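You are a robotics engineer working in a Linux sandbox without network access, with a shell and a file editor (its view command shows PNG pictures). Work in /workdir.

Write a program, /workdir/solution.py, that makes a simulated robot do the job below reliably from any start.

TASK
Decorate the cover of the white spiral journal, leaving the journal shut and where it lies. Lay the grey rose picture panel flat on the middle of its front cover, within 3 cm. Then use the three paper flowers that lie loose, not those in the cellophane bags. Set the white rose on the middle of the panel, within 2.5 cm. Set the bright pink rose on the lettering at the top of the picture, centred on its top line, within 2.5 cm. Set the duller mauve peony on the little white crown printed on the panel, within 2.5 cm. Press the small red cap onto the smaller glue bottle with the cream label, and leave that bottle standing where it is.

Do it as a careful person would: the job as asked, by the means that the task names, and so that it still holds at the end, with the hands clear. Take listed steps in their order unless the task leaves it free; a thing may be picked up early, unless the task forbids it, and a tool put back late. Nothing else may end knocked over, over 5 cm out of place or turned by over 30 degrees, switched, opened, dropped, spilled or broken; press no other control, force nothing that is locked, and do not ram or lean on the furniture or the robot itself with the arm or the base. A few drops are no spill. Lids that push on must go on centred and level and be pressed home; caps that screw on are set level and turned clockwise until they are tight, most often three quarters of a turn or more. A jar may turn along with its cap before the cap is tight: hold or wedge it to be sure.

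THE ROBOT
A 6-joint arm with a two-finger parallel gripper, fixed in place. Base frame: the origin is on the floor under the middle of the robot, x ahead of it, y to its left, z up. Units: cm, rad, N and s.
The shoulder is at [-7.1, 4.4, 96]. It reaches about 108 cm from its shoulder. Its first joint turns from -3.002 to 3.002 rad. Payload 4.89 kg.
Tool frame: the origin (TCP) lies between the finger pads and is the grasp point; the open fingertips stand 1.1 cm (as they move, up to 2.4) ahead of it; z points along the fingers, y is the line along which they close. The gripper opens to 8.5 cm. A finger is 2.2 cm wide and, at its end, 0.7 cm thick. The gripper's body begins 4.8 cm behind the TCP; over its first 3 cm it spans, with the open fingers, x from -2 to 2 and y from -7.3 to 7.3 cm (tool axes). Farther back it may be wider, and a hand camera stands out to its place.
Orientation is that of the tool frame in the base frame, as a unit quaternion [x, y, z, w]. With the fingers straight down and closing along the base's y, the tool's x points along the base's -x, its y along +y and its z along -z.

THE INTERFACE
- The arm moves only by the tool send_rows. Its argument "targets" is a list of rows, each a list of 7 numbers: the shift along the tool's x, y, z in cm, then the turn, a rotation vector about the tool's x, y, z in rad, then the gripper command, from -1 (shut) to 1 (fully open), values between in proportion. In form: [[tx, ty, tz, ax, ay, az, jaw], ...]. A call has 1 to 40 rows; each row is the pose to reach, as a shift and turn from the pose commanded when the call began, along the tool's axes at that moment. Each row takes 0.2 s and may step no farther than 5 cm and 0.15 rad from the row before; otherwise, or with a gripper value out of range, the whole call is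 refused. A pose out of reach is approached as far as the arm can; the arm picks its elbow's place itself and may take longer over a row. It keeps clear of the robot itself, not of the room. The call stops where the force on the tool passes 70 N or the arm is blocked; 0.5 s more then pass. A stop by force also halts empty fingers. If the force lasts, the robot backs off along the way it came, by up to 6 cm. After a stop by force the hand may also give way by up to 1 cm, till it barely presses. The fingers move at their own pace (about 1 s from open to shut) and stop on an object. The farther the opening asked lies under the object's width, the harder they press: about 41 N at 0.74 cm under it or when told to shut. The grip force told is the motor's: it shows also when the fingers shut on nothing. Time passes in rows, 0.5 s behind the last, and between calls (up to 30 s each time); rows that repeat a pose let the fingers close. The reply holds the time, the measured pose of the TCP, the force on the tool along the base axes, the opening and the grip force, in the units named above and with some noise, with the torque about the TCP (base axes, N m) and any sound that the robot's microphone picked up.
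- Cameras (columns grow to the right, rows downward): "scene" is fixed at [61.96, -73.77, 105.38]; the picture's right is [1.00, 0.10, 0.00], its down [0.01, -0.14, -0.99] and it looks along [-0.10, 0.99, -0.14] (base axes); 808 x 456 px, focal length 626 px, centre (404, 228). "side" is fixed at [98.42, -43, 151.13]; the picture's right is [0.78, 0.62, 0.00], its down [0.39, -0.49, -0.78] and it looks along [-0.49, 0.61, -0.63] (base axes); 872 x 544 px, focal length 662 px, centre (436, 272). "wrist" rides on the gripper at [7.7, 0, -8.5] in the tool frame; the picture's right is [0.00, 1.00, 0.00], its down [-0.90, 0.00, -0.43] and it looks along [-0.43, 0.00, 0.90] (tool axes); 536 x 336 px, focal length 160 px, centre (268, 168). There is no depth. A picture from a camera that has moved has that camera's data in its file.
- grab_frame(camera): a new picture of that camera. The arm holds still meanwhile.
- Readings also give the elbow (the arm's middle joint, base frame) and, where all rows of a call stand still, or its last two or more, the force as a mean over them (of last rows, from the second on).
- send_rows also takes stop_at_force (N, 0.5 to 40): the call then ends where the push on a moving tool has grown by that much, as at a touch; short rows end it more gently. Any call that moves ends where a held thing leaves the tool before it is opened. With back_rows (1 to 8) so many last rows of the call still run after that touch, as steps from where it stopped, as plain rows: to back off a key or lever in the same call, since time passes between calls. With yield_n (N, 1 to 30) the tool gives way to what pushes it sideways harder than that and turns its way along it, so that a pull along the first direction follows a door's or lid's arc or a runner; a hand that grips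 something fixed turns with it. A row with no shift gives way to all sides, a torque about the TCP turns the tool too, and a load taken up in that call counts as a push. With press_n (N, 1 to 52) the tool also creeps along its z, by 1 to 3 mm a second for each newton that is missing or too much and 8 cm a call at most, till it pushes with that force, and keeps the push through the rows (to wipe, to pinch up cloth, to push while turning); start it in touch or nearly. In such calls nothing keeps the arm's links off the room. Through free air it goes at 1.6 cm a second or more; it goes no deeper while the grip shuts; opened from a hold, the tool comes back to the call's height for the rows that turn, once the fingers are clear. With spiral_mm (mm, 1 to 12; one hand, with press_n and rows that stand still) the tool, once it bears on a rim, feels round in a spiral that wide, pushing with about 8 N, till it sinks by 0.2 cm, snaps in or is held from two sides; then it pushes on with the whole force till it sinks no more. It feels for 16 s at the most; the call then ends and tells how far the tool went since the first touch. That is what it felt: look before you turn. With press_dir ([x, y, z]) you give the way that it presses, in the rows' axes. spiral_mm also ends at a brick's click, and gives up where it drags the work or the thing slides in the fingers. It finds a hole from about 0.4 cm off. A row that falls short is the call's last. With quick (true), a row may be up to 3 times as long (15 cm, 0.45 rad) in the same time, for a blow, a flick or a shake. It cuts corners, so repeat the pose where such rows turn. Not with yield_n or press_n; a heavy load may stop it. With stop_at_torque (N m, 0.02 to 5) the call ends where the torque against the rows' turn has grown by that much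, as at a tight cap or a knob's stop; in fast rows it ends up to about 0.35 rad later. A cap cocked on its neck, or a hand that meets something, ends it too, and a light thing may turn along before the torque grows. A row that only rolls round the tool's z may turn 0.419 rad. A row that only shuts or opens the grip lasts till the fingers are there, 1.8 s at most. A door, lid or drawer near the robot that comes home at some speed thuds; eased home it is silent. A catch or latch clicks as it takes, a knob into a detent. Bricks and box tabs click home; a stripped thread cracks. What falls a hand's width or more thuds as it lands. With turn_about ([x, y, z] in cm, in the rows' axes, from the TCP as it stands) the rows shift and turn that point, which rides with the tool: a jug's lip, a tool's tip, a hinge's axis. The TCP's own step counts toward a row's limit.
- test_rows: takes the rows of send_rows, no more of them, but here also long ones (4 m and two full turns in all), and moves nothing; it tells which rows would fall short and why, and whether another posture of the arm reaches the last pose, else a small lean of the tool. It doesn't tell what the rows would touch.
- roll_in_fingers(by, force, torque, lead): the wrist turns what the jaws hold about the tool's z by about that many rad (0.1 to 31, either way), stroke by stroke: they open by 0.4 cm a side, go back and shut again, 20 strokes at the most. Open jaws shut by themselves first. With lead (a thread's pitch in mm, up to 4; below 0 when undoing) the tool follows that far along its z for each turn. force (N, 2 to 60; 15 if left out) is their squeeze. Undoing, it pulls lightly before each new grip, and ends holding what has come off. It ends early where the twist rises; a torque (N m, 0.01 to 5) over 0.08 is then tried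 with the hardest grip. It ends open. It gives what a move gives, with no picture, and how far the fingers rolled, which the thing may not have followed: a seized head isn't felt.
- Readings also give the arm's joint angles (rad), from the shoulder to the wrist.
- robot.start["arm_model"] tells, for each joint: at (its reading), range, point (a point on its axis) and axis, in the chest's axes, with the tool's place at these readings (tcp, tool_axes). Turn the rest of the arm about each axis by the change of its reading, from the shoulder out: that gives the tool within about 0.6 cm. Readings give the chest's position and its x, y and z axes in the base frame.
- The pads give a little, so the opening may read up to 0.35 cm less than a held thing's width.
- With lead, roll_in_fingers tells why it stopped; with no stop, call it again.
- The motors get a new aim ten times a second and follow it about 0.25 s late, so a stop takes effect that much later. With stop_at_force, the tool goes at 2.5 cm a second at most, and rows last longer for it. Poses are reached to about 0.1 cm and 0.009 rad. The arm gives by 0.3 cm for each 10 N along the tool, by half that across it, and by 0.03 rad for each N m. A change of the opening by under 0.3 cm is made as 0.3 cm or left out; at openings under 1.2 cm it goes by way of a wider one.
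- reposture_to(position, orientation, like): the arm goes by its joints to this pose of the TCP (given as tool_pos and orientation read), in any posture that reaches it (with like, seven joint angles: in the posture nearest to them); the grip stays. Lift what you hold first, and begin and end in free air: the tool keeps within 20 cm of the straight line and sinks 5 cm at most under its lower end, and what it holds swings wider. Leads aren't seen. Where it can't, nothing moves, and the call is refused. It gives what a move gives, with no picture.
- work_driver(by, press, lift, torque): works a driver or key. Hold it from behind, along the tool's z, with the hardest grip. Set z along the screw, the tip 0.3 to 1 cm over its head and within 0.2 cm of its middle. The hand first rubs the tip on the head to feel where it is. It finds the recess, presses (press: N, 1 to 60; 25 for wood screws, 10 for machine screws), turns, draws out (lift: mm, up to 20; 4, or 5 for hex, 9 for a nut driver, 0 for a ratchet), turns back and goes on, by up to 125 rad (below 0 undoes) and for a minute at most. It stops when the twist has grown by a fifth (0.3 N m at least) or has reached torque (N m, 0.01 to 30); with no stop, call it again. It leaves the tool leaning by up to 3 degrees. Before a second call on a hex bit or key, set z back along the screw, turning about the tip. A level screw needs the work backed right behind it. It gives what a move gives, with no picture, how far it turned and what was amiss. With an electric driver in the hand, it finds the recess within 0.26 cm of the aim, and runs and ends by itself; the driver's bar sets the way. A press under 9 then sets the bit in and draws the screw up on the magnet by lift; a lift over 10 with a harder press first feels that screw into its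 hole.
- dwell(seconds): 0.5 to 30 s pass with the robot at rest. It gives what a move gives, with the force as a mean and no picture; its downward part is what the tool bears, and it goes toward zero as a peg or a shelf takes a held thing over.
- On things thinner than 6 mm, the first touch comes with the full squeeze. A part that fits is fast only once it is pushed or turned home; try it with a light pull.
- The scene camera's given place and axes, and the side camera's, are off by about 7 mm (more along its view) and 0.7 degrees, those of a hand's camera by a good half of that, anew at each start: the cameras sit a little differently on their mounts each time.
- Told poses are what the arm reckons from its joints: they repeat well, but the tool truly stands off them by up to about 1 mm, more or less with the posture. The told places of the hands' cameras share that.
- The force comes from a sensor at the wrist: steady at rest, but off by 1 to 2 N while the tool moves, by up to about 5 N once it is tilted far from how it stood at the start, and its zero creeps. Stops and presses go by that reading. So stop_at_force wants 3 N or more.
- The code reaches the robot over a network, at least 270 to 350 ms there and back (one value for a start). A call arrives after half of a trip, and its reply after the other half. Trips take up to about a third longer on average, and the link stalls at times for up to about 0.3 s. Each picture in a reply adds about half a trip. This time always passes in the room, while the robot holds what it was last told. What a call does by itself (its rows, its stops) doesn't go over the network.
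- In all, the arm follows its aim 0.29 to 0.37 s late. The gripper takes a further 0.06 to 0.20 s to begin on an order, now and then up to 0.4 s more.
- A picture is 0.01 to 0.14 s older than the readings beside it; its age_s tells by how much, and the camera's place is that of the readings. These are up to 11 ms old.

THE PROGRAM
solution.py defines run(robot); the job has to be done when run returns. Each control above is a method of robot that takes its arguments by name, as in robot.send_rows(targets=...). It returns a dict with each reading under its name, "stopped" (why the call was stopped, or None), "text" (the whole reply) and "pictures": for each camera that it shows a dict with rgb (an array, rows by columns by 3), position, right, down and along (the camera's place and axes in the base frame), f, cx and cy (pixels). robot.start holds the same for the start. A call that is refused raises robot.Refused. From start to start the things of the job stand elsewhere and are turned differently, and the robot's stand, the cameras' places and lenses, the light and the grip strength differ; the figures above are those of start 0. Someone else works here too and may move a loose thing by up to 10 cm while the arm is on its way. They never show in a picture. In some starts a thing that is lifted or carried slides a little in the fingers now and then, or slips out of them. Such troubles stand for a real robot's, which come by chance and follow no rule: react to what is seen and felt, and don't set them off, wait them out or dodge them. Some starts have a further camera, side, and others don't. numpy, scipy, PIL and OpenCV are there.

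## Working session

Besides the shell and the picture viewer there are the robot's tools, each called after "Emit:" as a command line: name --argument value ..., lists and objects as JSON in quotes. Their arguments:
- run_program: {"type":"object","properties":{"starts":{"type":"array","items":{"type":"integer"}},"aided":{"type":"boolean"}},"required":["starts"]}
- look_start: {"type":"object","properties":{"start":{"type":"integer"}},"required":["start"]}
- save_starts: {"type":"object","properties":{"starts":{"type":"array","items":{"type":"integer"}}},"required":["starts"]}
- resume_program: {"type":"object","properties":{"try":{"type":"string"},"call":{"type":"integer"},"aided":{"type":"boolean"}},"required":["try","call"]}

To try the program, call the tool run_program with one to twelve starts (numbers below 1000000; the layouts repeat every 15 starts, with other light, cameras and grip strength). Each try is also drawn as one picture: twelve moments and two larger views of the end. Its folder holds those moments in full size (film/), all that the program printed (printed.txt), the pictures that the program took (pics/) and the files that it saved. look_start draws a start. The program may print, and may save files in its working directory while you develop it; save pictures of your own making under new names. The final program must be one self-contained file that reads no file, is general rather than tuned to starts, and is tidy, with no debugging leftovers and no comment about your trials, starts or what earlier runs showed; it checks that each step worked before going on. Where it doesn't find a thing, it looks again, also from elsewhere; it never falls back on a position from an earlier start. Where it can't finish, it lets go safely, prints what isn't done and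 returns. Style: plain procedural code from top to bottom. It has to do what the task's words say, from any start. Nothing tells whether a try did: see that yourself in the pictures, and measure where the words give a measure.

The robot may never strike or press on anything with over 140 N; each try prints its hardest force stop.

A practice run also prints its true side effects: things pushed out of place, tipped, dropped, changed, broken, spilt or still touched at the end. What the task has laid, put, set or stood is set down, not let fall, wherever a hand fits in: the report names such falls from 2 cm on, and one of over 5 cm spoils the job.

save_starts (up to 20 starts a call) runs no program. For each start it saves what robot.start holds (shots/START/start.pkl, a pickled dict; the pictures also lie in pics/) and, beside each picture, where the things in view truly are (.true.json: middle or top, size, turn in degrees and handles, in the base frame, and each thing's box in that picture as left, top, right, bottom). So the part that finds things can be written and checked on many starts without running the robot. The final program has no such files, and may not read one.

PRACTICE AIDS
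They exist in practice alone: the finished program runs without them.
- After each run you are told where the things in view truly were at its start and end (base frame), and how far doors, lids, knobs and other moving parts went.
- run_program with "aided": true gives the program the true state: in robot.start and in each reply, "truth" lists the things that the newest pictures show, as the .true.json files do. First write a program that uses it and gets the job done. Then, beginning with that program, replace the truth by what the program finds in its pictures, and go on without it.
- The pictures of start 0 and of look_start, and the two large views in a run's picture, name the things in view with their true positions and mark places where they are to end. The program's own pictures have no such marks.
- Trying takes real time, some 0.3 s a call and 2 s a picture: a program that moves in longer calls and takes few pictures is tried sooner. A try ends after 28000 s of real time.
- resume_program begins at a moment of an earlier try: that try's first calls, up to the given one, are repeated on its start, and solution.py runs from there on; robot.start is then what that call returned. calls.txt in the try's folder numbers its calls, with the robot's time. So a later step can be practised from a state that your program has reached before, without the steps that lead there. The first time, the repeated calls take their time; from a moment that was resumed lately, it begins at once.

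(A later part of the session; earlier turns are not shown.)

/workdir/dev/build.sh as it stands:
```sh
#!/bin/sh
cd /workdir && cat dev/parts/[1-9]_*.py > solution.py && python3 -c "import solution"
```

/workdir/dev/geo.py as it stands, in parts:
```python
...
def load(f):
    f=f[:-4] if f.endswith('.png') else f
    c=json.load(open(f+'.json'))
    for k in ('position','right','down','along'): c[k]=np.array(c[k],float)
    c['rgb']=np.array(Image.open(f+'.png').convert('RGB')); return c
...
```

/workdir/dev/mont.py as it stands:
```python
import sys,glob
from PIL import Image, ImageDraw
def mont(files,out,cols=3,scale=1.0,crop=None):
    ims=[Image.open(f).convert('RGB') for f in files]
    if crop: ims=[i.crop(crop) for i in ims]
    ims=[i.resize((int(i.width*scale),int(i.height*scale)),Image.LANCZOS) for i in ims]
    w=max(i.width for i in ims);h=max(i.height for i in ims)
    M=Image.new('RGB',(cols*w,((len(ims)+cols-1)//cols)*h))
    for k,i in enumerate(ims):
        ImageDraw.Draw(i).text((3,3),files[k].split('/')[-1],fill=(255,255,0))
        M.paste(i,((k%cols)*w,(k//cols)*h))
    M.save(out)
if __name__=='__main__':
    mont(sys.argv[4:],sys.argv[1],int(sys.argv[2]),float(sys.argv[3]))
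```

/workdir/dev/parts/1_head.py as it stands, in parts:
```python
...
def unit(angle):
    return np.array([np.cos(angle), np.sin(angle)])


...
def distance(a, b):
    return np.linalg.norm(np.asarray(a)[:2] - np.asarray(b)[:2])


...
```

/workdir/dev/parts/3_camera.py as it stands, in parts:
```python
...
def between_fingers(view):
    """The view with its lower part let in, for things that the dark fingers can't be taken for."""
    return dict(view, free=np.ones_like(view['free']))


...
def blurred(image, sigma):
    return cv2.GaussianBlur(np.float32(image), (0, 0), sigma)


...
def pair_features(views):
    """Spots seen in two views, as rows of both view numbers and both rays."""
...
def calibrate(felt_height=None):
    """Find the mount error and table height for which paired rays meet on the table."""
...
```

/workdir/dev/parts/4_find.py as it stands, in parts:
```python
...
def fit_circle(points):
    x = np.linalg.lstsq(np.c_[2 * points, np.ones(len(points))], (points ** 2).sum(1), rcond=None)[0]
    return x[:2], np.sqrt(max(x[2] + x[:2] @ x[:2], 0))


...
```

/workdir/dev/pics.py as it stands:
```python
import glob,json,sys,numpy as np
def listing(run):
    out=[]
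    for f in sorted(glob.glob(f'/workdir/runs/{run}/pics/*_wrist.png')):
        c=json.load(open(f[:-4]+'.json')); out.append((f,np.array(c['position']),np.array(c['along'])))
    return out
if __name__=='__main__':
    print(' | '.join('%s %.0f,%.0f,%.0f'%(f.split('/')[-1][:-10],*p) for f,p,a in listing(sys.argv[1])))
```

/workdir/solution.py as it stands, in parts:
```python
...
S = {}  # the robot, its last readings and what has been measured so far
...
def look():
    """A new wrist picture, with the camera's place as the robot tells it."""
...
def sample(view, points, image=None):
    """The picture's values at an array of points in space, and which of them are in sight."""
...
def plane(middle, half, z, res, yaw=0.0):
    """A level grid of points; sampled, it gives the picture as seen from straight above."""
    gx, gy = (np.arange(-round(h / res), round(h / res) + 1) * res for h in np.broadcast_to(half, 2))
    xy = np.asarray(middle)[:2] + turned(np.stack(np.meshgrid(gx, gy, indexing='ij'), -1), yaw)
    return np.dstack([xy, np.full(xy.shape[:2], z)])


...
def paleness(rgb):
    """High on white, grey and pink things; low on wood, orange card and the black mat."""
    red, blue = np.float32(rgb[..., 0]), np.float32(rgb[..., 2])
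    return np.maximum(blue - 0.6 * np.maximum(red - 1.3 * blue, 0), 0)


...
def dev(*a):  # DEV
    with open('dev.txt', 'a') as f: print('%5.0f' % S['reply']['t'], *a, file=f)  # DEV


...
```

```bash
cd /workdir && cut -c1-150 runs/017_start19/dev.txt | grep -E "cal|cover|edge|TROUBLE|change|goal|hold cap|grasp"; echo; cut -c1-150 runs/017_start20/dev.txt | grep -E "cal|cover|edge|TROUBLE|change|goal|hold [wpc][hia][inp]|grasp"
```

```text
   34 cal 753 [ 0.19 -0.13  0.95] [0.33 0.04 0.18] 75.1 0.073
   34  cover [0.36, 0.78, 0.47, 0.53, 0.58, 0.61, 0.73, 0.64] [94.75 22.14] 1.5
   52  cover [0.84] [96.03 22.17] -0.7
   52  edge 28.10 0.63 [0.05 0.04]
   72 cal 753 [ 0.2  -0.2   1.03] [0.31 0.05 0.14] 74.99 0.074
  180 TROUBLE the white rose is no longer where it was seen
  223 TROUBLE the white rose is no longer where it was seen
  265 TROUBLE the white rose is no longer where it was seen
  310 TROUBLE the white rose is no longer where it was seen
  352 TROUBLE the white rose is no longer where it was seen
  364 TROUBLE the pink rose is not between the fingers
  377 TROUBLE the pink rose is no longer where it was seen
  388 TROUBLE the pink rose is no longer where it was seen
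  404 TROUBLE the pink rose is not between the fingers
  421 TROUBLE the pink rose is not between the fingers
  436  grasp mauve peony [72.89 39.35 77.76] 117 [-0.2, 0.2, 0.4] TRUE [72.9, 37.6, 76.0] yaw -90.0 tilt 0 foot 75.2
  477  change 0.40 [93.2 19.5] next 0.04
  477  goal [92.75 18.93] TRUE [91.2, 18.5, 78.0] yaw -164.0 tilt 0 foot 77.2
  503    hold cap [48.96 -4.97 77.84] 1.05 26.5 TRUE [49.0, -5.0, 76.4] yaw -97.0 tilt 0 foot 75.0
  509    hold cap [49.01 -4.98 93.76] 1.05 26.8 TRUE [49.0, -5.0, 92.4] yaw -97.0 tilt 1 foot 90.9
  549 TROUBLE the bottle is no longer where it was seen
  604    hold cap [49.05 -5.04 77.81] 1.05 26.5 TRUE [49.0, -5.1, 76.4] yaw -97.0 tilt 0 foot 75.0
  610    hold cap [49.11 -5.   93.8 ] 1.05 26.7 TRUE [49.0, -5.1, 92.4] yaw -97.0 tilt 0 foot 91.0
  624 TROUBLE the bottle is no longer where it was seen
  676    hold cap [49.07 -5.07 77.79] 1.05 27.3 TRUE [49.0, -5.1, 76.4] yaw -97.0 tilt 0 foot 75.0
  682    hold cap [49.03 -5.03 93.87] 0.0 21.6 TRUE [49.0, -5.1, 76.4] yaw -97.0 tilt 0 foot 75.0
  684 TROUBLE the cap is not in the fingers
  727    hold cap [48.96 -5.02 77.79] 1.05 27.3 TRUE [49.0, -5.1, 76.4] yaw -97.0 tilt 0 foot 75.0
  733    hold cap [48.98 -5.04 93.74] 1.05 26.4 TRUE [49.0, -5.1, 92.4] yaw -97.0 tilt 0 foot 91.0
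  747 TROUBLE the bottle is no longer where it was seen
  802    hold cap [48.96 -5.19 77.8 ] 1.05 26.3 TRUE [48.9, -5.3, 76.4] yaw -97.0 tilt 0 foot 75.0
  808    hold cap [48.9  -5.16 93.81] 0.0 22.3 TRUE [48.9, -5.3, 76.4] yaw -97.0 tilt 0 foot 75.0
  810 TROUBLE the cap is not in the fingers

   32 cal 630 [-0.   -0.33 -0.58] [-0.16  0.1   0.04] 75.16 0.055
   32  cover [0.0, 0.66, 0.51, 0.53, 0.58, 0.65, 0.65, 0.75] [90.97 22.06] -0.7
   46  cover [0.82] [91.04 22.05] -1.1
   46  edge 23.20 0.36 [0.08 0.04]
   76 cal 630 [ 0.01 -0.43 -0.47] [-0.21  0.12 -0.  ] 75.0 0.056
  120    hold panel [19.93 50.49 75.12] 0.13 13.1 TRUE [25.9, 51.9, 75.2] yaw -89.0 tilt 0 foot 75.1
  126    hold panel [20.56 50.63 83.53] 0.13 13.1 TRUE [25.9, 51.9, 81.0] yaw -91.0 tilt 25 foot 77.9
  134    hold panel [68.3  48.66 84.99] 0.13 13.5 TRUE [73.7, 50.0, 82.5] yaw -91.0 tilt 25 foot 79.4
  140    hold panel [86.41 20.34 85.08] 0.13 13.2 TRUE [91.8, 21.7, 82.6] yaw -91.0 tilt 25 foot 79.6
  145    hold panel [86.35 20.32 82.68] 0.13 13.0 TRUE [91.8, 21.7, 80.2] yaw -90.0 tilt 25 foot 77.2
  194 TROUBLE the white rose is not between the fingers
  212 TROUBLE the white rose is not between the fingers
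  229  grasp white rose [77.73 37.47 77.74] 79 [0.5, -0.2, -0.8] TRUE [77.9, 37.5, 76.0] yaw -90.0 tilt 0 foot 75.2
  237    hold white rose [77.74 37.46 77.77] 2.96 0.6 TRUE [77.8, 37.5, 76.0] yaw -87.0 tilt 0 foot 75.2
  242    hold white rose [77.71 37.47 82.27] 2.96 0.6 TRUE [77.8, 37.5, 80.5] yaw -87.0 tilt 0 foot 79.7
  249    hold white rose [91.35 21.64 82.38] 2.96 0.2 TRUE [91.4, 21.6, 80.6] yaw -123.0 tilt 0 foot 79.8
  254    hold white rose [91.29 21.61 80.03] 2.96 0.6 TRUE [91.3, 21.6, 78.3] yaw -123.0 tilt 0 foot 77.4
  270  change 0.71 [98.62 25.81] next 0.60
  270  goal [91.31 21.58] TRUE [91.5, 21.7, 78.0] yaw -122.0 tilt 0 foot 77.2
  284  grasp white rose [98.21 25.67 79.89] 16 [1.2, 0.6, -1.9] TRUE [91.5, 21.7, 78.0] yaw -122.0 tilt 0 foot 77.2
  300    hold white rose [98.21 25.67 79.87] 1.92 0.2 TRUE [91.5, 21.7, 78.0] yaw -122.0 tilt 0 foot 77.2
  302 TROUBLE the white rose is not in the fingers
  316  change 0.59 [91.34 21.75] next 0.07
  316  goal [91.31 21.58] TRUE [91.5, 21.7, 78.0] yaw -122.0 tilt 0 foot 77.2
  332  grasp pink rose [78.58 40.55 77.79] 89 [0.8, -0.4, -1.0] TRUE [78.7, 40.8, 76.0] yaw -90.0 tilt 0 foot 75.2
  344    hold pink rose [78.58 40.56 77.8 ] 2.65 2.7 TRUE [78.6, 40.8, 76.0] yaw -93.0 tilt 1 foot 75.2
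  349    hold pink rose [78.57 40.55 82.25] 2.65 2.4 TRUE [78.5, 40.8, 80.5] yaw -93.0 tilt 1 foot 79.7
  355    hold pink rose [95.74 21.56 82.67] 2.65 2.2 TRUE [96.0, 21.7, 80.9] yaw -169.0 tilt 4 foot 80.0
  360    hold pink rose [95.73 21.54 80.08] 2.65 2.3 TRUE [96.0, 21.7, 78.3] yaw -169.0 tilt 4 foot 77.4
  375  change 0.49 [95.74 21.86] next 0.15
  375  goal [95.91 21.6 ] TRUE [96.0, 21.6, 78.0] yaw -172.0 tilt 0 foot 77.2
  390  grasp mauve peony [62.32 41.71 77.74] 37 [0.7, 0.7, -0.7] TRUE [62.3, 39.9, 76.0] yaw -90.0 tilt 0 foot 75.2
  428  change 0.35 [87.87 18.12] next 0.13
  428  goal [87.62 18.92] TRUE [87.6, 17.0, 78.0] yaw -88.0 tilt 0 foot 77.2
  452    hold cap [43.95 -4.99 77.77] 1.04 20.1 TRUE [44.0, -5.0, 76.4] yaw -89.0 tilt 0 foot 75.0
  458    hold cap [44.03 -5.07 93.81] 1.04 19.3 TRUE [44.0, -5.1, 92.5] yaw -89.0 tilt 0 foot 91.0
  501 TROUBLE the bottle is no longer where it was seen
  558    hold cap [43.94 -5.1  77.79] 1.04 20.0 TRUE [44.0, -5.0, 76.4] yaw -85.0 tilt 0 foot 75.0
  563    hold cap [43.94 -5.08 93.8 ] 1.04 19.7 TRUE [43.9, -5.1, 92.4] yaw -85.0 tilt 1 foot 91.0
  607 TROUBLE the bottle is no longer where it was seen
  661    hold cap [43.97 -5.06 77.84] 1.04 19.6 TRUE [43.9, -5.1, 76.4] yaw -85.0 tilt 1 foot 75.0
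  666    hold cap [43.95 -5.01 93.8 ] 1.04 19.3 TRUE [43.9, -5.0, 92.4] yaw -85.0 tilt 1 foot 90.9
  684 TROUBLE the bottle is no longer where it was seen
  738    hold cap [43.99 -5.19 77.82] 1.04 20.2 TRUE [44.0, -5.1, 76.4] yaw -85.0 tilt 0 foot 75.0
  744    hold cap [43.98 -5.14 93.74] 1.04 19.7 TRUE [44.0, -5.1, 92.3] yaw -85.0 tilt 0 foot 90.9
  787 TROUBLE the bottle is no longer where it was seen
  841    hold cap [44.02 -5.09 77.79] 1.04 19.5 TRUE [44.0, -5.1, 76.4] yaw -83.0 tilt 0 foot 75.0
  847    hold cap [43.97 -5.08 93.76] 1.04 20.2 TRUE [44.0, -5.0, 92.4] yaw -83.0 tilt 1 foot 91.0
  864 TROUBLE the bottle is no longer where it was seen
```

```bash
cd /workdir && ls runs/017_start18/pics | grep wrist.png | head -12 | tr '\n' ' '; python3 dev/pics.py 017_start20 | tr '|' '\n' | grep -E " 9[01],2[3-4],10[12]" | tr '\n' '|'; cat runs/017_start18/printed.txt | tail -5; ls shots/3 shots/3/pics; python3 -c "
import json
T=json.load(open('shots/3/pics/000_wrist.true.json'));print(type(T));print(str(T)[:900])"
```

```text
000_wrist.png 003_wrist.png 006_wrist.png 008_wrist.png 011_wrist.png 013_wrist.png 017_wrist.png 020_wrist.png 022_wrist.png 030_wrist.png 036_wrist.png 041_wrist.png  030 91,24,102 | 122 91,24,102 | 196 91,24,101 | 197 91,24,101 | 230 91,24,102 | 231 91,24,102 | 277 91,24,101 | 278 91,24,101 | 320 91,24,102 | 321 91,24,102 |Trouble: the cap is not in the fingers
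Trouble: the bottle is no longer where it was seen
Trouble: the bottle is no longer where it was seen
Trouble: the bottle is no longer where it was seen
Not done: panel, white rose, pink rose, mauve peony, cap
shots/3:
pics
start.pkl

shots/3/pics:
000_scene.json
000_scene.png
000_scene.true.json
000_side.json
000_side.png
000_side.true.json
000_wrist.json
000_wrist.png
000_wrist.true.json
<class 'dict'>
{'time_s': 0.0, 'things': [{'name': 'rose picture panel', 'centre': [44.3, 57.8, 75.1], 'size': [10.6, 14.0, 0.1], 'yaw': -90.0, 'tilt': 0, 'foot_top_z': [75.0, 75.1], 'box': [466, 40, 536, 111]}, {'name': 'front of the white journal', 'top': [96.0, 26.2, 77.0], 'size': [12.8, 18.8], 'yaw': -90.0}, {'name': 'full-blown white paper rose', 'centre': [82.9, 42.5, 76.0], 'size': [3.5, 3.4, 1.6], 'yaw': -90.0, 'tilt': 0, 'foot_top_z': [75.2, 76.8], 'box': [380, 207, 392, 215]}, {'name': 'full-blown pink paper rose', 'centre': [83.7, 45.8, 76.0], 'size': [3.4, 3.2, 1.6], 'yaw': -90.0, 'tilt': 0, 'foot_top_z': [75.2, 76.8], 'box': [389, 207, 401, 217]}, {'name': 'back of the picture panel, along its top edge', 'top': [49.7, 57.8, 75.0], 'size': [11.0, 5.4], 'yaw': 90.0}, {'name': 'paper peony', 'centre': [68.7, 44.0, 76.0], 'size': [6.5, 2.7, 1.7], 'yaw': -90.0, 'tilt': 0, 'foot_top_z': [75.2, 
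```

```bash
cd /workdir && P=runs/017_start18/pics; Q=runs/017_start20/pics; python3 dev/mont.py view/a.png 3 1.0 $P/020_wrist.png $P/022_wrist.png $P/030_wrist.png $Q/122_wrist.png $Q/196_wrist.png $Q/230_wrist.png
```

```text
(no output)
```

View /workdir/view/a.png

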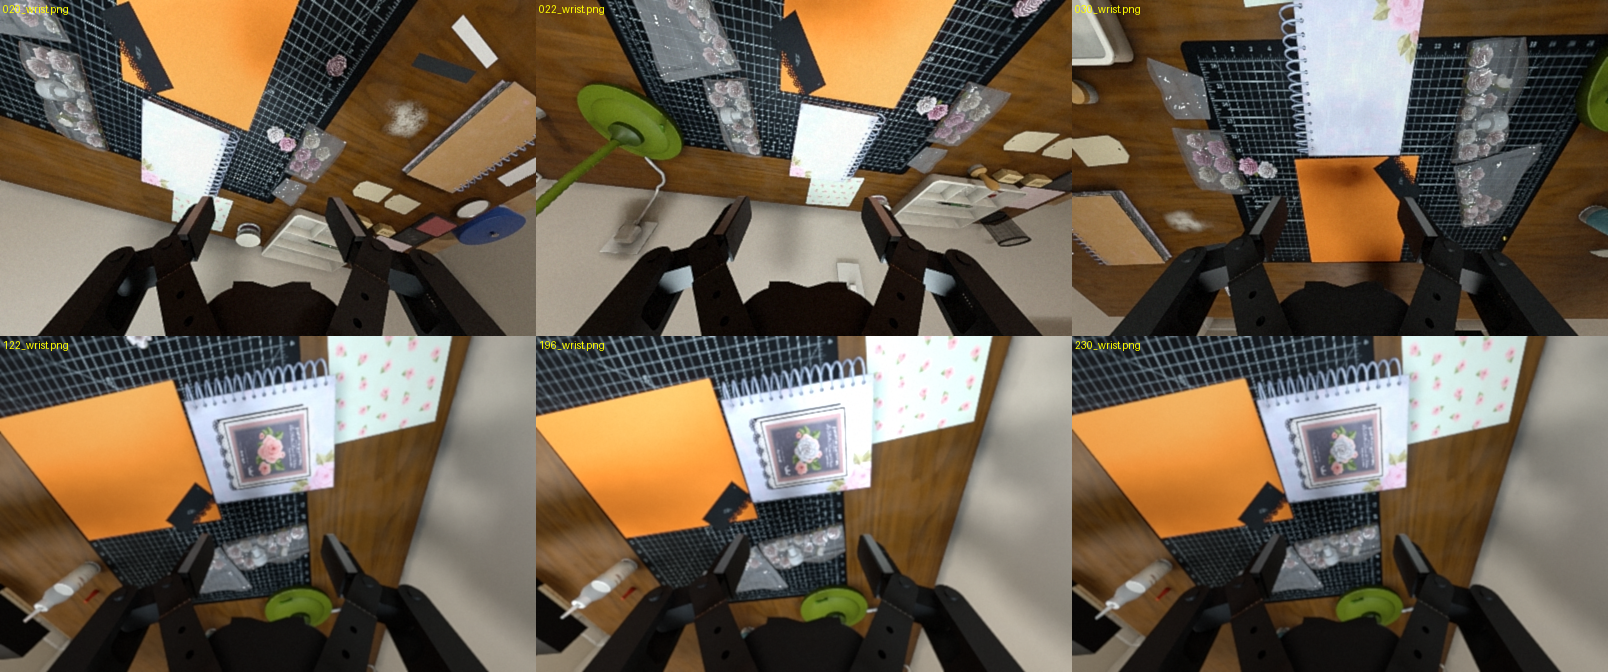

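```bash
cd /workdir && cat > dev/ds.py <<'EOF'
"""offline data: views of a run with the run's own calibration"""
import sys,glob,json,re,pickle,os
sys.path.insert(0,'/workdir'); sys.path.insert(0,'/workdir/dev')
import numpy as np,cv2
from PIL import Image
from scipy.spatial.transform import Rotation
import solution as s
s.dev=lambda *a: None
def truth_of(start):
    T={}
    for f in glob.glob(f'/workdir/shots/{start%15}/pics/*.true.json'):
        for t in json.load(open(f))['things']: T[t['name']]=t
    g=lambda k:[t for n,t in T.items() if n.startswith(k)][0]
    out={}
    for name,k in {'panel':'rose picture','white rose':'full-blown white','pink rose':'full-blown pink','mauve peony':'paper peony','cap':'red nozzle','bottle':'paper glue'}.items():
        try: out[name]=np.array(g(k)['centre'][:2])
        except IndexError: out[name]=None
    out['mauve peony']=out['mauve peony']+[0,1.85]
    out['cover']=np.array(g('front of the white')['top'][:2])+[0,0.85]
    out['edge']=23.0 if out['cover'][0]<93 else 28.0
    return out
def mount_of(run):
    L=[l for l in open(f'/workdir/runs/{run}/dev.txt') if ' cal ' in l][-1]
    a=[np.array(x.split(),float) for x in re.findall(r'\[([^\]]*)\]',L)]
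    return np.r_[a[0],np.radians(a[1])]
class Fake:
    def __init__(s,f): s.f=f
    def grab_frame(s,camera):
        c=json.load(open(s.f[:-4]+'.json')); c['rgb']=np.array(Image.open(s.f).convert('RGB')); return {'pictures':{'wrist':c}}
def view(run,n,mount=None):
    f=f'/workdir/runs/{run}/pics/{n:03d}_wrist.png'
    s.S['robot']=Fake(f); s.S['mount']=mount_of(run) if mount is None else mount
    v=s.look(); v['n']=n; return v
def numbers(run): return sorted(int(os.path.basename(f).split('_')[0]) for f in glob.glob(f'/workdir/runs/{run}/pics/*_wrist.png'))[1:]
def setup(run):
    T=truth_of(int(run.split('start')[1]))
    s.S.update(table=75.0,edge=T['edge'],cover=dict(xy=T['cover'],yaw=0.0,z=77.0))
    return T
def survey(run): return [view(run,n) for n in numbers(run)[:8]]
def tops(items,out,cols=6,k=1):
    h=max(i.shape[0] for i in items); w=max(i.shape[1] for i in items)
    M=np.zeros((((len(items)-1)//cols+1)*h,cols*w,3),np.uint8)
    for j,i in enumerate(items):
        i=np.uint8(np.clip(i,0,255)); i=np.dstack([i]*3) if i.ndim==2 else i
        M[j//cols*h:j//cols*h+i.shape[0],j%cols*w:j%cols*w+i.shape[1]]=i[::-1,::-1]
    Image.fromarray(cv2.resize(M,None,fx=k,fy=k)).save(out)
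EOF
sh dev/build.sh; cd dev; python3 - <<'EOF'
from ds import *
items=[]
for run in ['016_start16','017_start17','017_start18','017_start19','017_start20']:
    T=setup(run); V=survey(run)
    for v in V[5:8]:
        im,seen=s.sample(v,s.plane(T['cover'],18,77,0.2)); items.append(im*(0.5+0.5*seen[...,None])); items.append(np.clip(s.paleness(im),50,140)*1.8)
tops(items,'../view/a.png',6,1.4)
EOF
```

```text
Traceback (most recent call last):
  File "<stdin>", line 4, in <module>
  File "/workdir/dev/ds.py", line 39, in survey
    def survey(run): return [view(run,n) for n in numbers(run)[:8]]
                             ~~~~^^^^^^^
  File "/workdir/dev/ds.py", line 32, in view
    s.S['robot']=Fake(f); s.S['mount']=mount_of(run) if mount is None else mount
                                       ~~~~~~~~^^^^^
  File "/workdir/dev/ds.py", line 23, in mount_of
    L=[l for l in open(f'/workdir/runs/{run}/dev.txt') if ' cal ' in l][-1]
                  ~~~~^^^^^^^^^^^^^^^^^^^^^^^^^^^^^^^^
FileNotFoundError: [Errno 2] No such file or directory: '/workdir/runs/016_start16/dev.txt'
```

View /workdir/view/a.png

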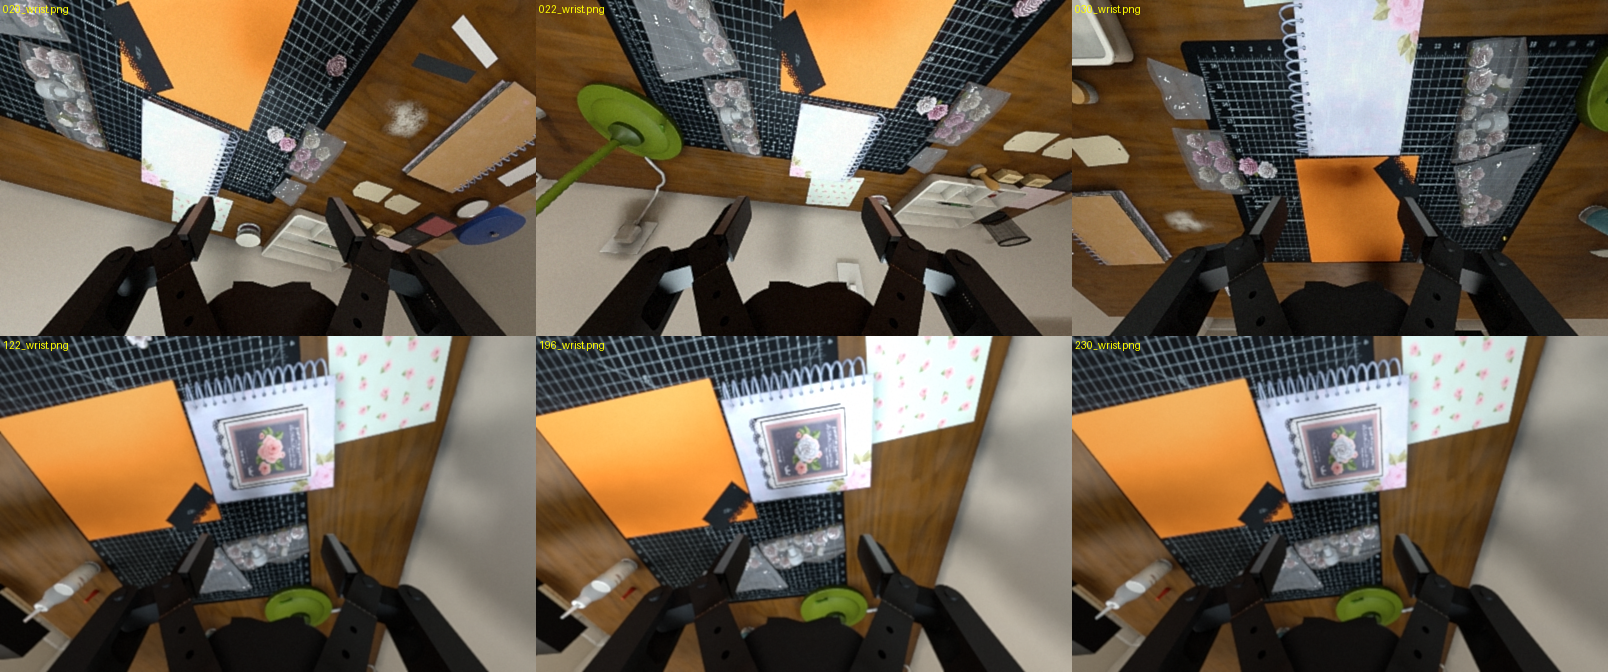

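```bash
cd /workdir/dev && python3 - <<'EOF'
import re
t=open('ds.py').read()
a=t.index('def mount_of'); b=t.index('class Fake')
t=t[:a]+'''def mount_of(run):
    f=f'/workdir/dev/mounts/{run}.npy'
    if not os.path.exists(f):
        os.makedirs('/workdir/dev/mounts',exist_ok=True)
        s.S['survey']=[view(run,n,np.zeros(6)) for n in numbers(run)[:8]]; s.S['table']=75.0
        s.S['pairs']=s.pair_features(s.S['survey']); s.calibrate(75.02); np.save(f,s.S['mount']); s.S['table']=75.0
    return np.load(f)
'''+t[b:]
t=t.replace("s.S['robot']=Fake(f); s.S['mount']=mount_of(run) if mount is None else mount","m=mount_of(run) if mount is None else mount; s.S['robot']=Fake(f); s.S['mount']=m")
open('ds.py','w').write(t)
EOF
python3 pics.py 015_start2; python3 - <<'EOF'
from ds import *
items=[]
for run in ['016_start16','017_start17','017_start18','017_start19','017_start20']:
    T=setup(run); V=survey(run)
    for v in V[5:8]:
        im,seen=s.sample(v,s.plane(T['cover'],18,77,0.2)); items.append(im*(0.5+0.5*seen[...,None])); items.append(np.clip(s.paleness(im),50,140)*1.8)
tops(items,'../view/a.png',6,1.3)
EOF
```

```text
000 11,53,110 | 003 32,0,113 | 006 34,25,111 | 009 22,52,107 | 011 37,55,100 | 014 61,42,102 | 016 59,32,101 | 019 69,29,102 | 021 77,35,98 | 024 80,21,107
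```

View /workdir/view/a.png

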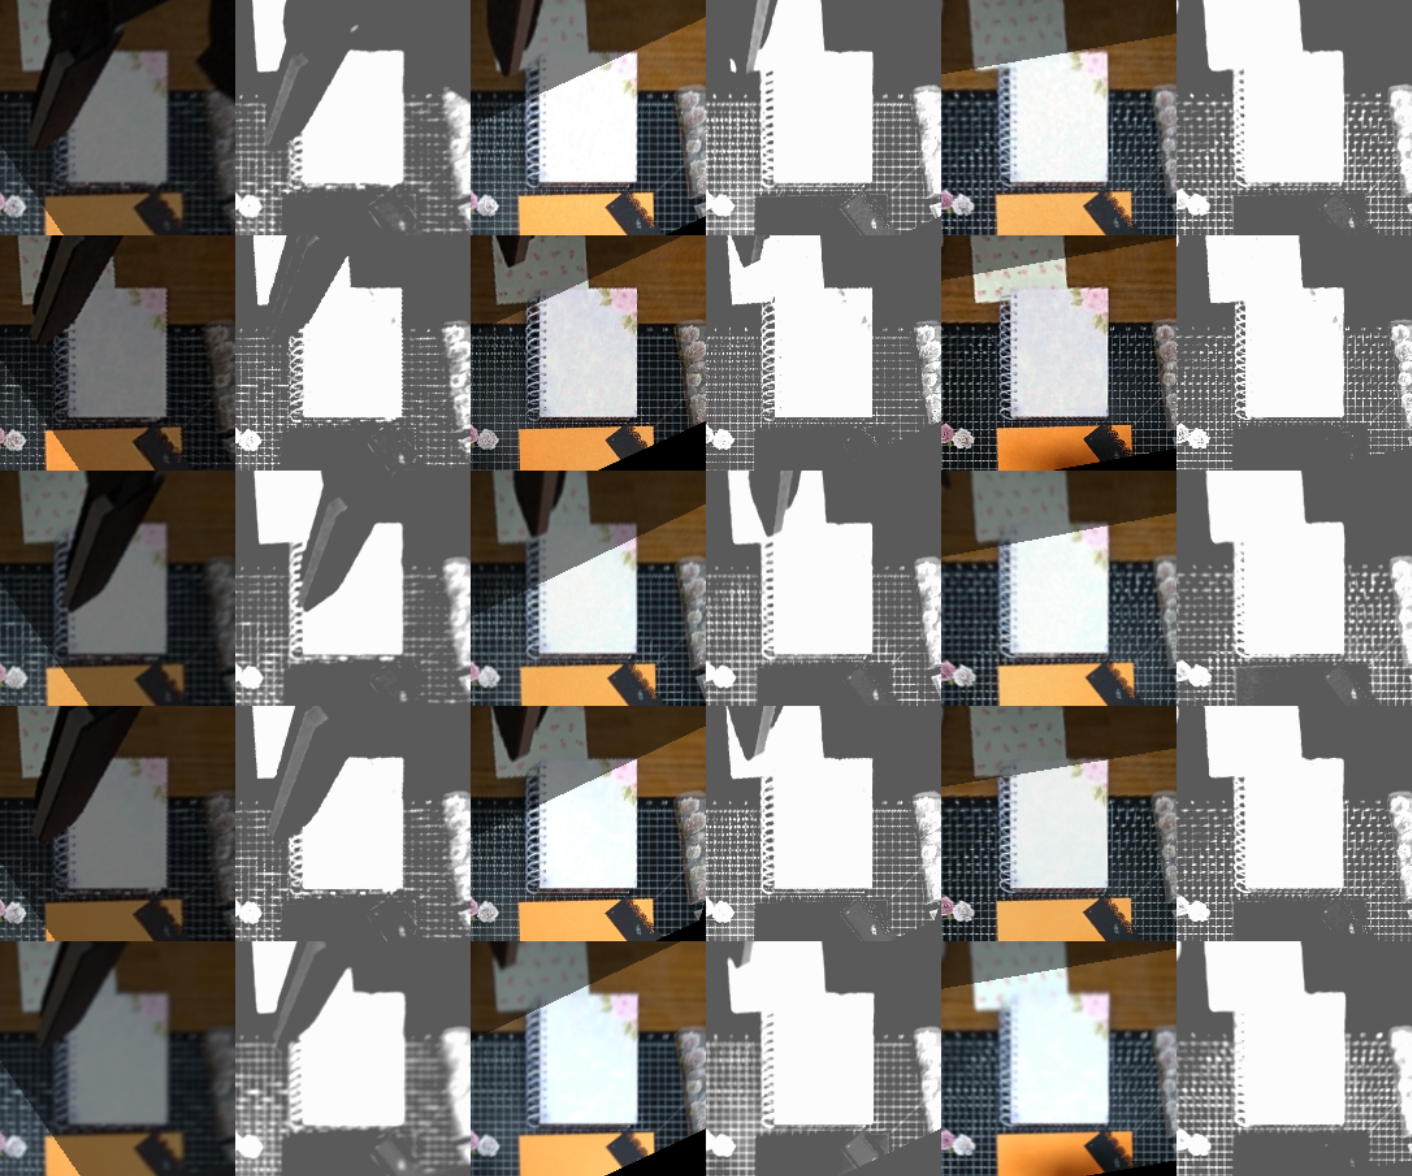

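```bash
cd /workdir/dev && python3 - <<'EOF'
from ds import *
from scipy import ndimage
def probe(view,xy,z=75.9):
    res, rays, radii = 0.1, s.unit(np.arange(32) * np.pi / 16).T, np.arange(0.6, 2.5, 0.05)
    grid=s.plane(xy,4,z,res); image,seen=s.sample(s.between_fingers(view),grid)
    pale=s.blurred(s.paleness(image),2.2); ground = cv2.erode(s.blurred(s.paleness(image), 1), np.ones((5, 5)))
    def on_rings(values, centre, rings):
        p = centre + rays[:, None] * np.asarray(rings)[:, None] - grid[0, 0, :2]
        return ndimage.map_coordinates(np.float32(values), np.moveaxis(p / res, -1, 0), order=1, mode='nearest')
    centre=xy; core=(0.3,0.6,0.9); radius=0
    for tolerance in (0.45, 0.3, 0.3, 0.25):
        level = (np.median(on_rings(pale, centre, core)) + np.percentile(on_rings(pale, centre, [2.3]), 35)) / 2
        outside = on_rings(pale, centre, radii) < level
        rim = radii[np.argmax(outside & np.roll(outside, -6, 1), 1)]
        good = outside[:, -10:].any(1) & (rim > 0.9) & (rim < 2.2)
        points = centre + rays * rim[:, None]
        for _ in range(2):
            if good.sum() >= 10:
                centre, radius = s.fit_circle(points[good]); good = abs(np.linalg.norm(points - centre, axis=1) - radius) < tolerance
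        if good.sum()<10: break
    r,g,b=(on_rings(image[..., k], centre, core).mean() + 1 for k in range(3))
    return image,'d(%.2f %.2f) r%.2f good%.2f b%.0f b/g%.2f tint%.2f veil%.2f'%(*(centre-xy),radius,good.mean(),b,b/g,(r+b)/2/g,np.median(on_rings(ground, centre, [radius + 0.6])) / b)
items=[]
for run in ['017_start17','017_start19','017_start20']:
    T=setup(run); done=set()
    for n in numbers(run):
        c=json.load(open(f'/workdir/runs/{run}/pics/{n:03d}_wrist.json')); p=np.array(c['position'])
        key=tuple(np.round(p/2.5))
        if key in done or p[2]>104 or (run.endswith('20') and n>165) or n<100: continue
        if s.distance(p,T['white rose'])>12: continue
        done.add(key); v=view(run,n)
        for name in ('white rose','pink rose'):
            im,t=probe(v,T[name]); items.append(im); print(run[-2:],n,'z%.0f'%p[2],name[:4],t)
tops(items,'../view/a.png',10,1.9)
EOF
```

```text
17 109 z99 whit d(-0.12 0.02) r1.66 good0.91 b145 b/g0.99 tint1.03 veil0.26
17 109 z99 pink d(0.03 -0.12) r1.64 good0.81 b94 b/g1.10 tint1.27 veil0.24
17 112 z89 whit d(-0.22 -0.15) r1.69 good0.50 b76 b/g0.90 tint1.06 veil0.23
17 112 z89 pink d(0.16 -0.11) r1.74 good0.50 b93 b/g1.14 tint1.35 veil0.22
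17 167 z99 whit d(-0.03 0.07) r1.67 good0.88 b166 b/g1.00 tint1.02 veil0.28
17 167 z99 pink d(-0.02 -0.13) r1.60 good0.81 b129 b/g1.11 tint1.21 veil0.25
17 223 z99 whit d(-0.04 0.08) r1.67 good0.88 b178 b/g1.00 tint1.02 veil0.27
17 223 z99 pink d(-0.03 -0.14) r1.63 good0.81 b135 b/g1.11 tint1.21 veil0.25
17 261 z88 whit d(-0.02 0.02) r1.68 good0.88 b164 b/g0.99 tint1.02 veil0.15
17 261 z88 pink d(-0.04 -0.21) r1.65 good0.78 b109 b/g1.15 tint1.30 veil0.17
19 240 z98 whit d(-0.14 0.12) r1.66 good0.88 b204 b/g1.01 tint1.01 veil0.28
19 240 z98 pink d(-0.11 -0.07) r1.61 good0.81 b158 b/g1.11 tint1.18 veil0.25
19 243 z88 whit d(-0.07 -0.01) r1.68 good0.88 b193 b/g1.01 tint1.02 veil0.17
19 243 z88 pink d(-0.14 -0.31) r1.68 good0.81 b131 b/g1.15 tint1.24 veil0.21
19 293 z88 whit d(-0.19 -0.01) r1.70 good0.84 b171 b/g1.01 tint1.02 veil0.20
19 293 z88 pink d(-0.05 -0.13) r1.67 good0.88 b138 b/g1.15 tint1.24 veil0.20
19 307 z91 whit d(-0.17 0.03) r1.70 good0.81 b166 b/g1.01 tint1.02 veil0.20
19 307 z91 pink d(-0.06 -0.10) r1.66 good0.84 b134 b/g1.14 tint1.22 veil0.21
20 128 z99 whit d(-0.14 -0.05) r1.68 good0.91 b181 b/g1.05 tint1.02 veil0.34
20 128 z99 pink d(-0.07 -0.29) r1.66 good0.81 b125 b/g1.16 tint1.23 veil0.35
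20 131 z88 whit d(-0.50 -0.53) r1.45 good0.69 b98 b/g1.00 tint1.04 veil0.25
20 131 z88 pink d(0.10 -0.16) r1.76 good0.59 b101 b/g1.18 tint1.26 veil0.27
20 142 z99 whit d(-0.13 -0.04) r1.69 good0.91 b167 b/g1.06 tint1.03 veil0.35
20 142 z99 pink d(-0.06 -0.18) r1.71 good0.81 b107 b/g1.16 tint1.26 veil0.37
20 159 z89 whit d(-0.24 -0.43) r1.57 good0.97 b147 b/g1.05 tint1.03 veil0.17
20 159 z89 pink d(0.10 -0.12) r1.68 good0.62 b110 b/g1.16 tint1.25 veil0.22
20 161 z86 whit d(-0.23 -0.55) r1.50 good1.00 b160 b/g1.05 tint1.03 veil0.13
20 161 z86 pink d(0.12 -0.21) r1.81 good0.44 b90 b/g1.17 tint1.31 veil0.31
```

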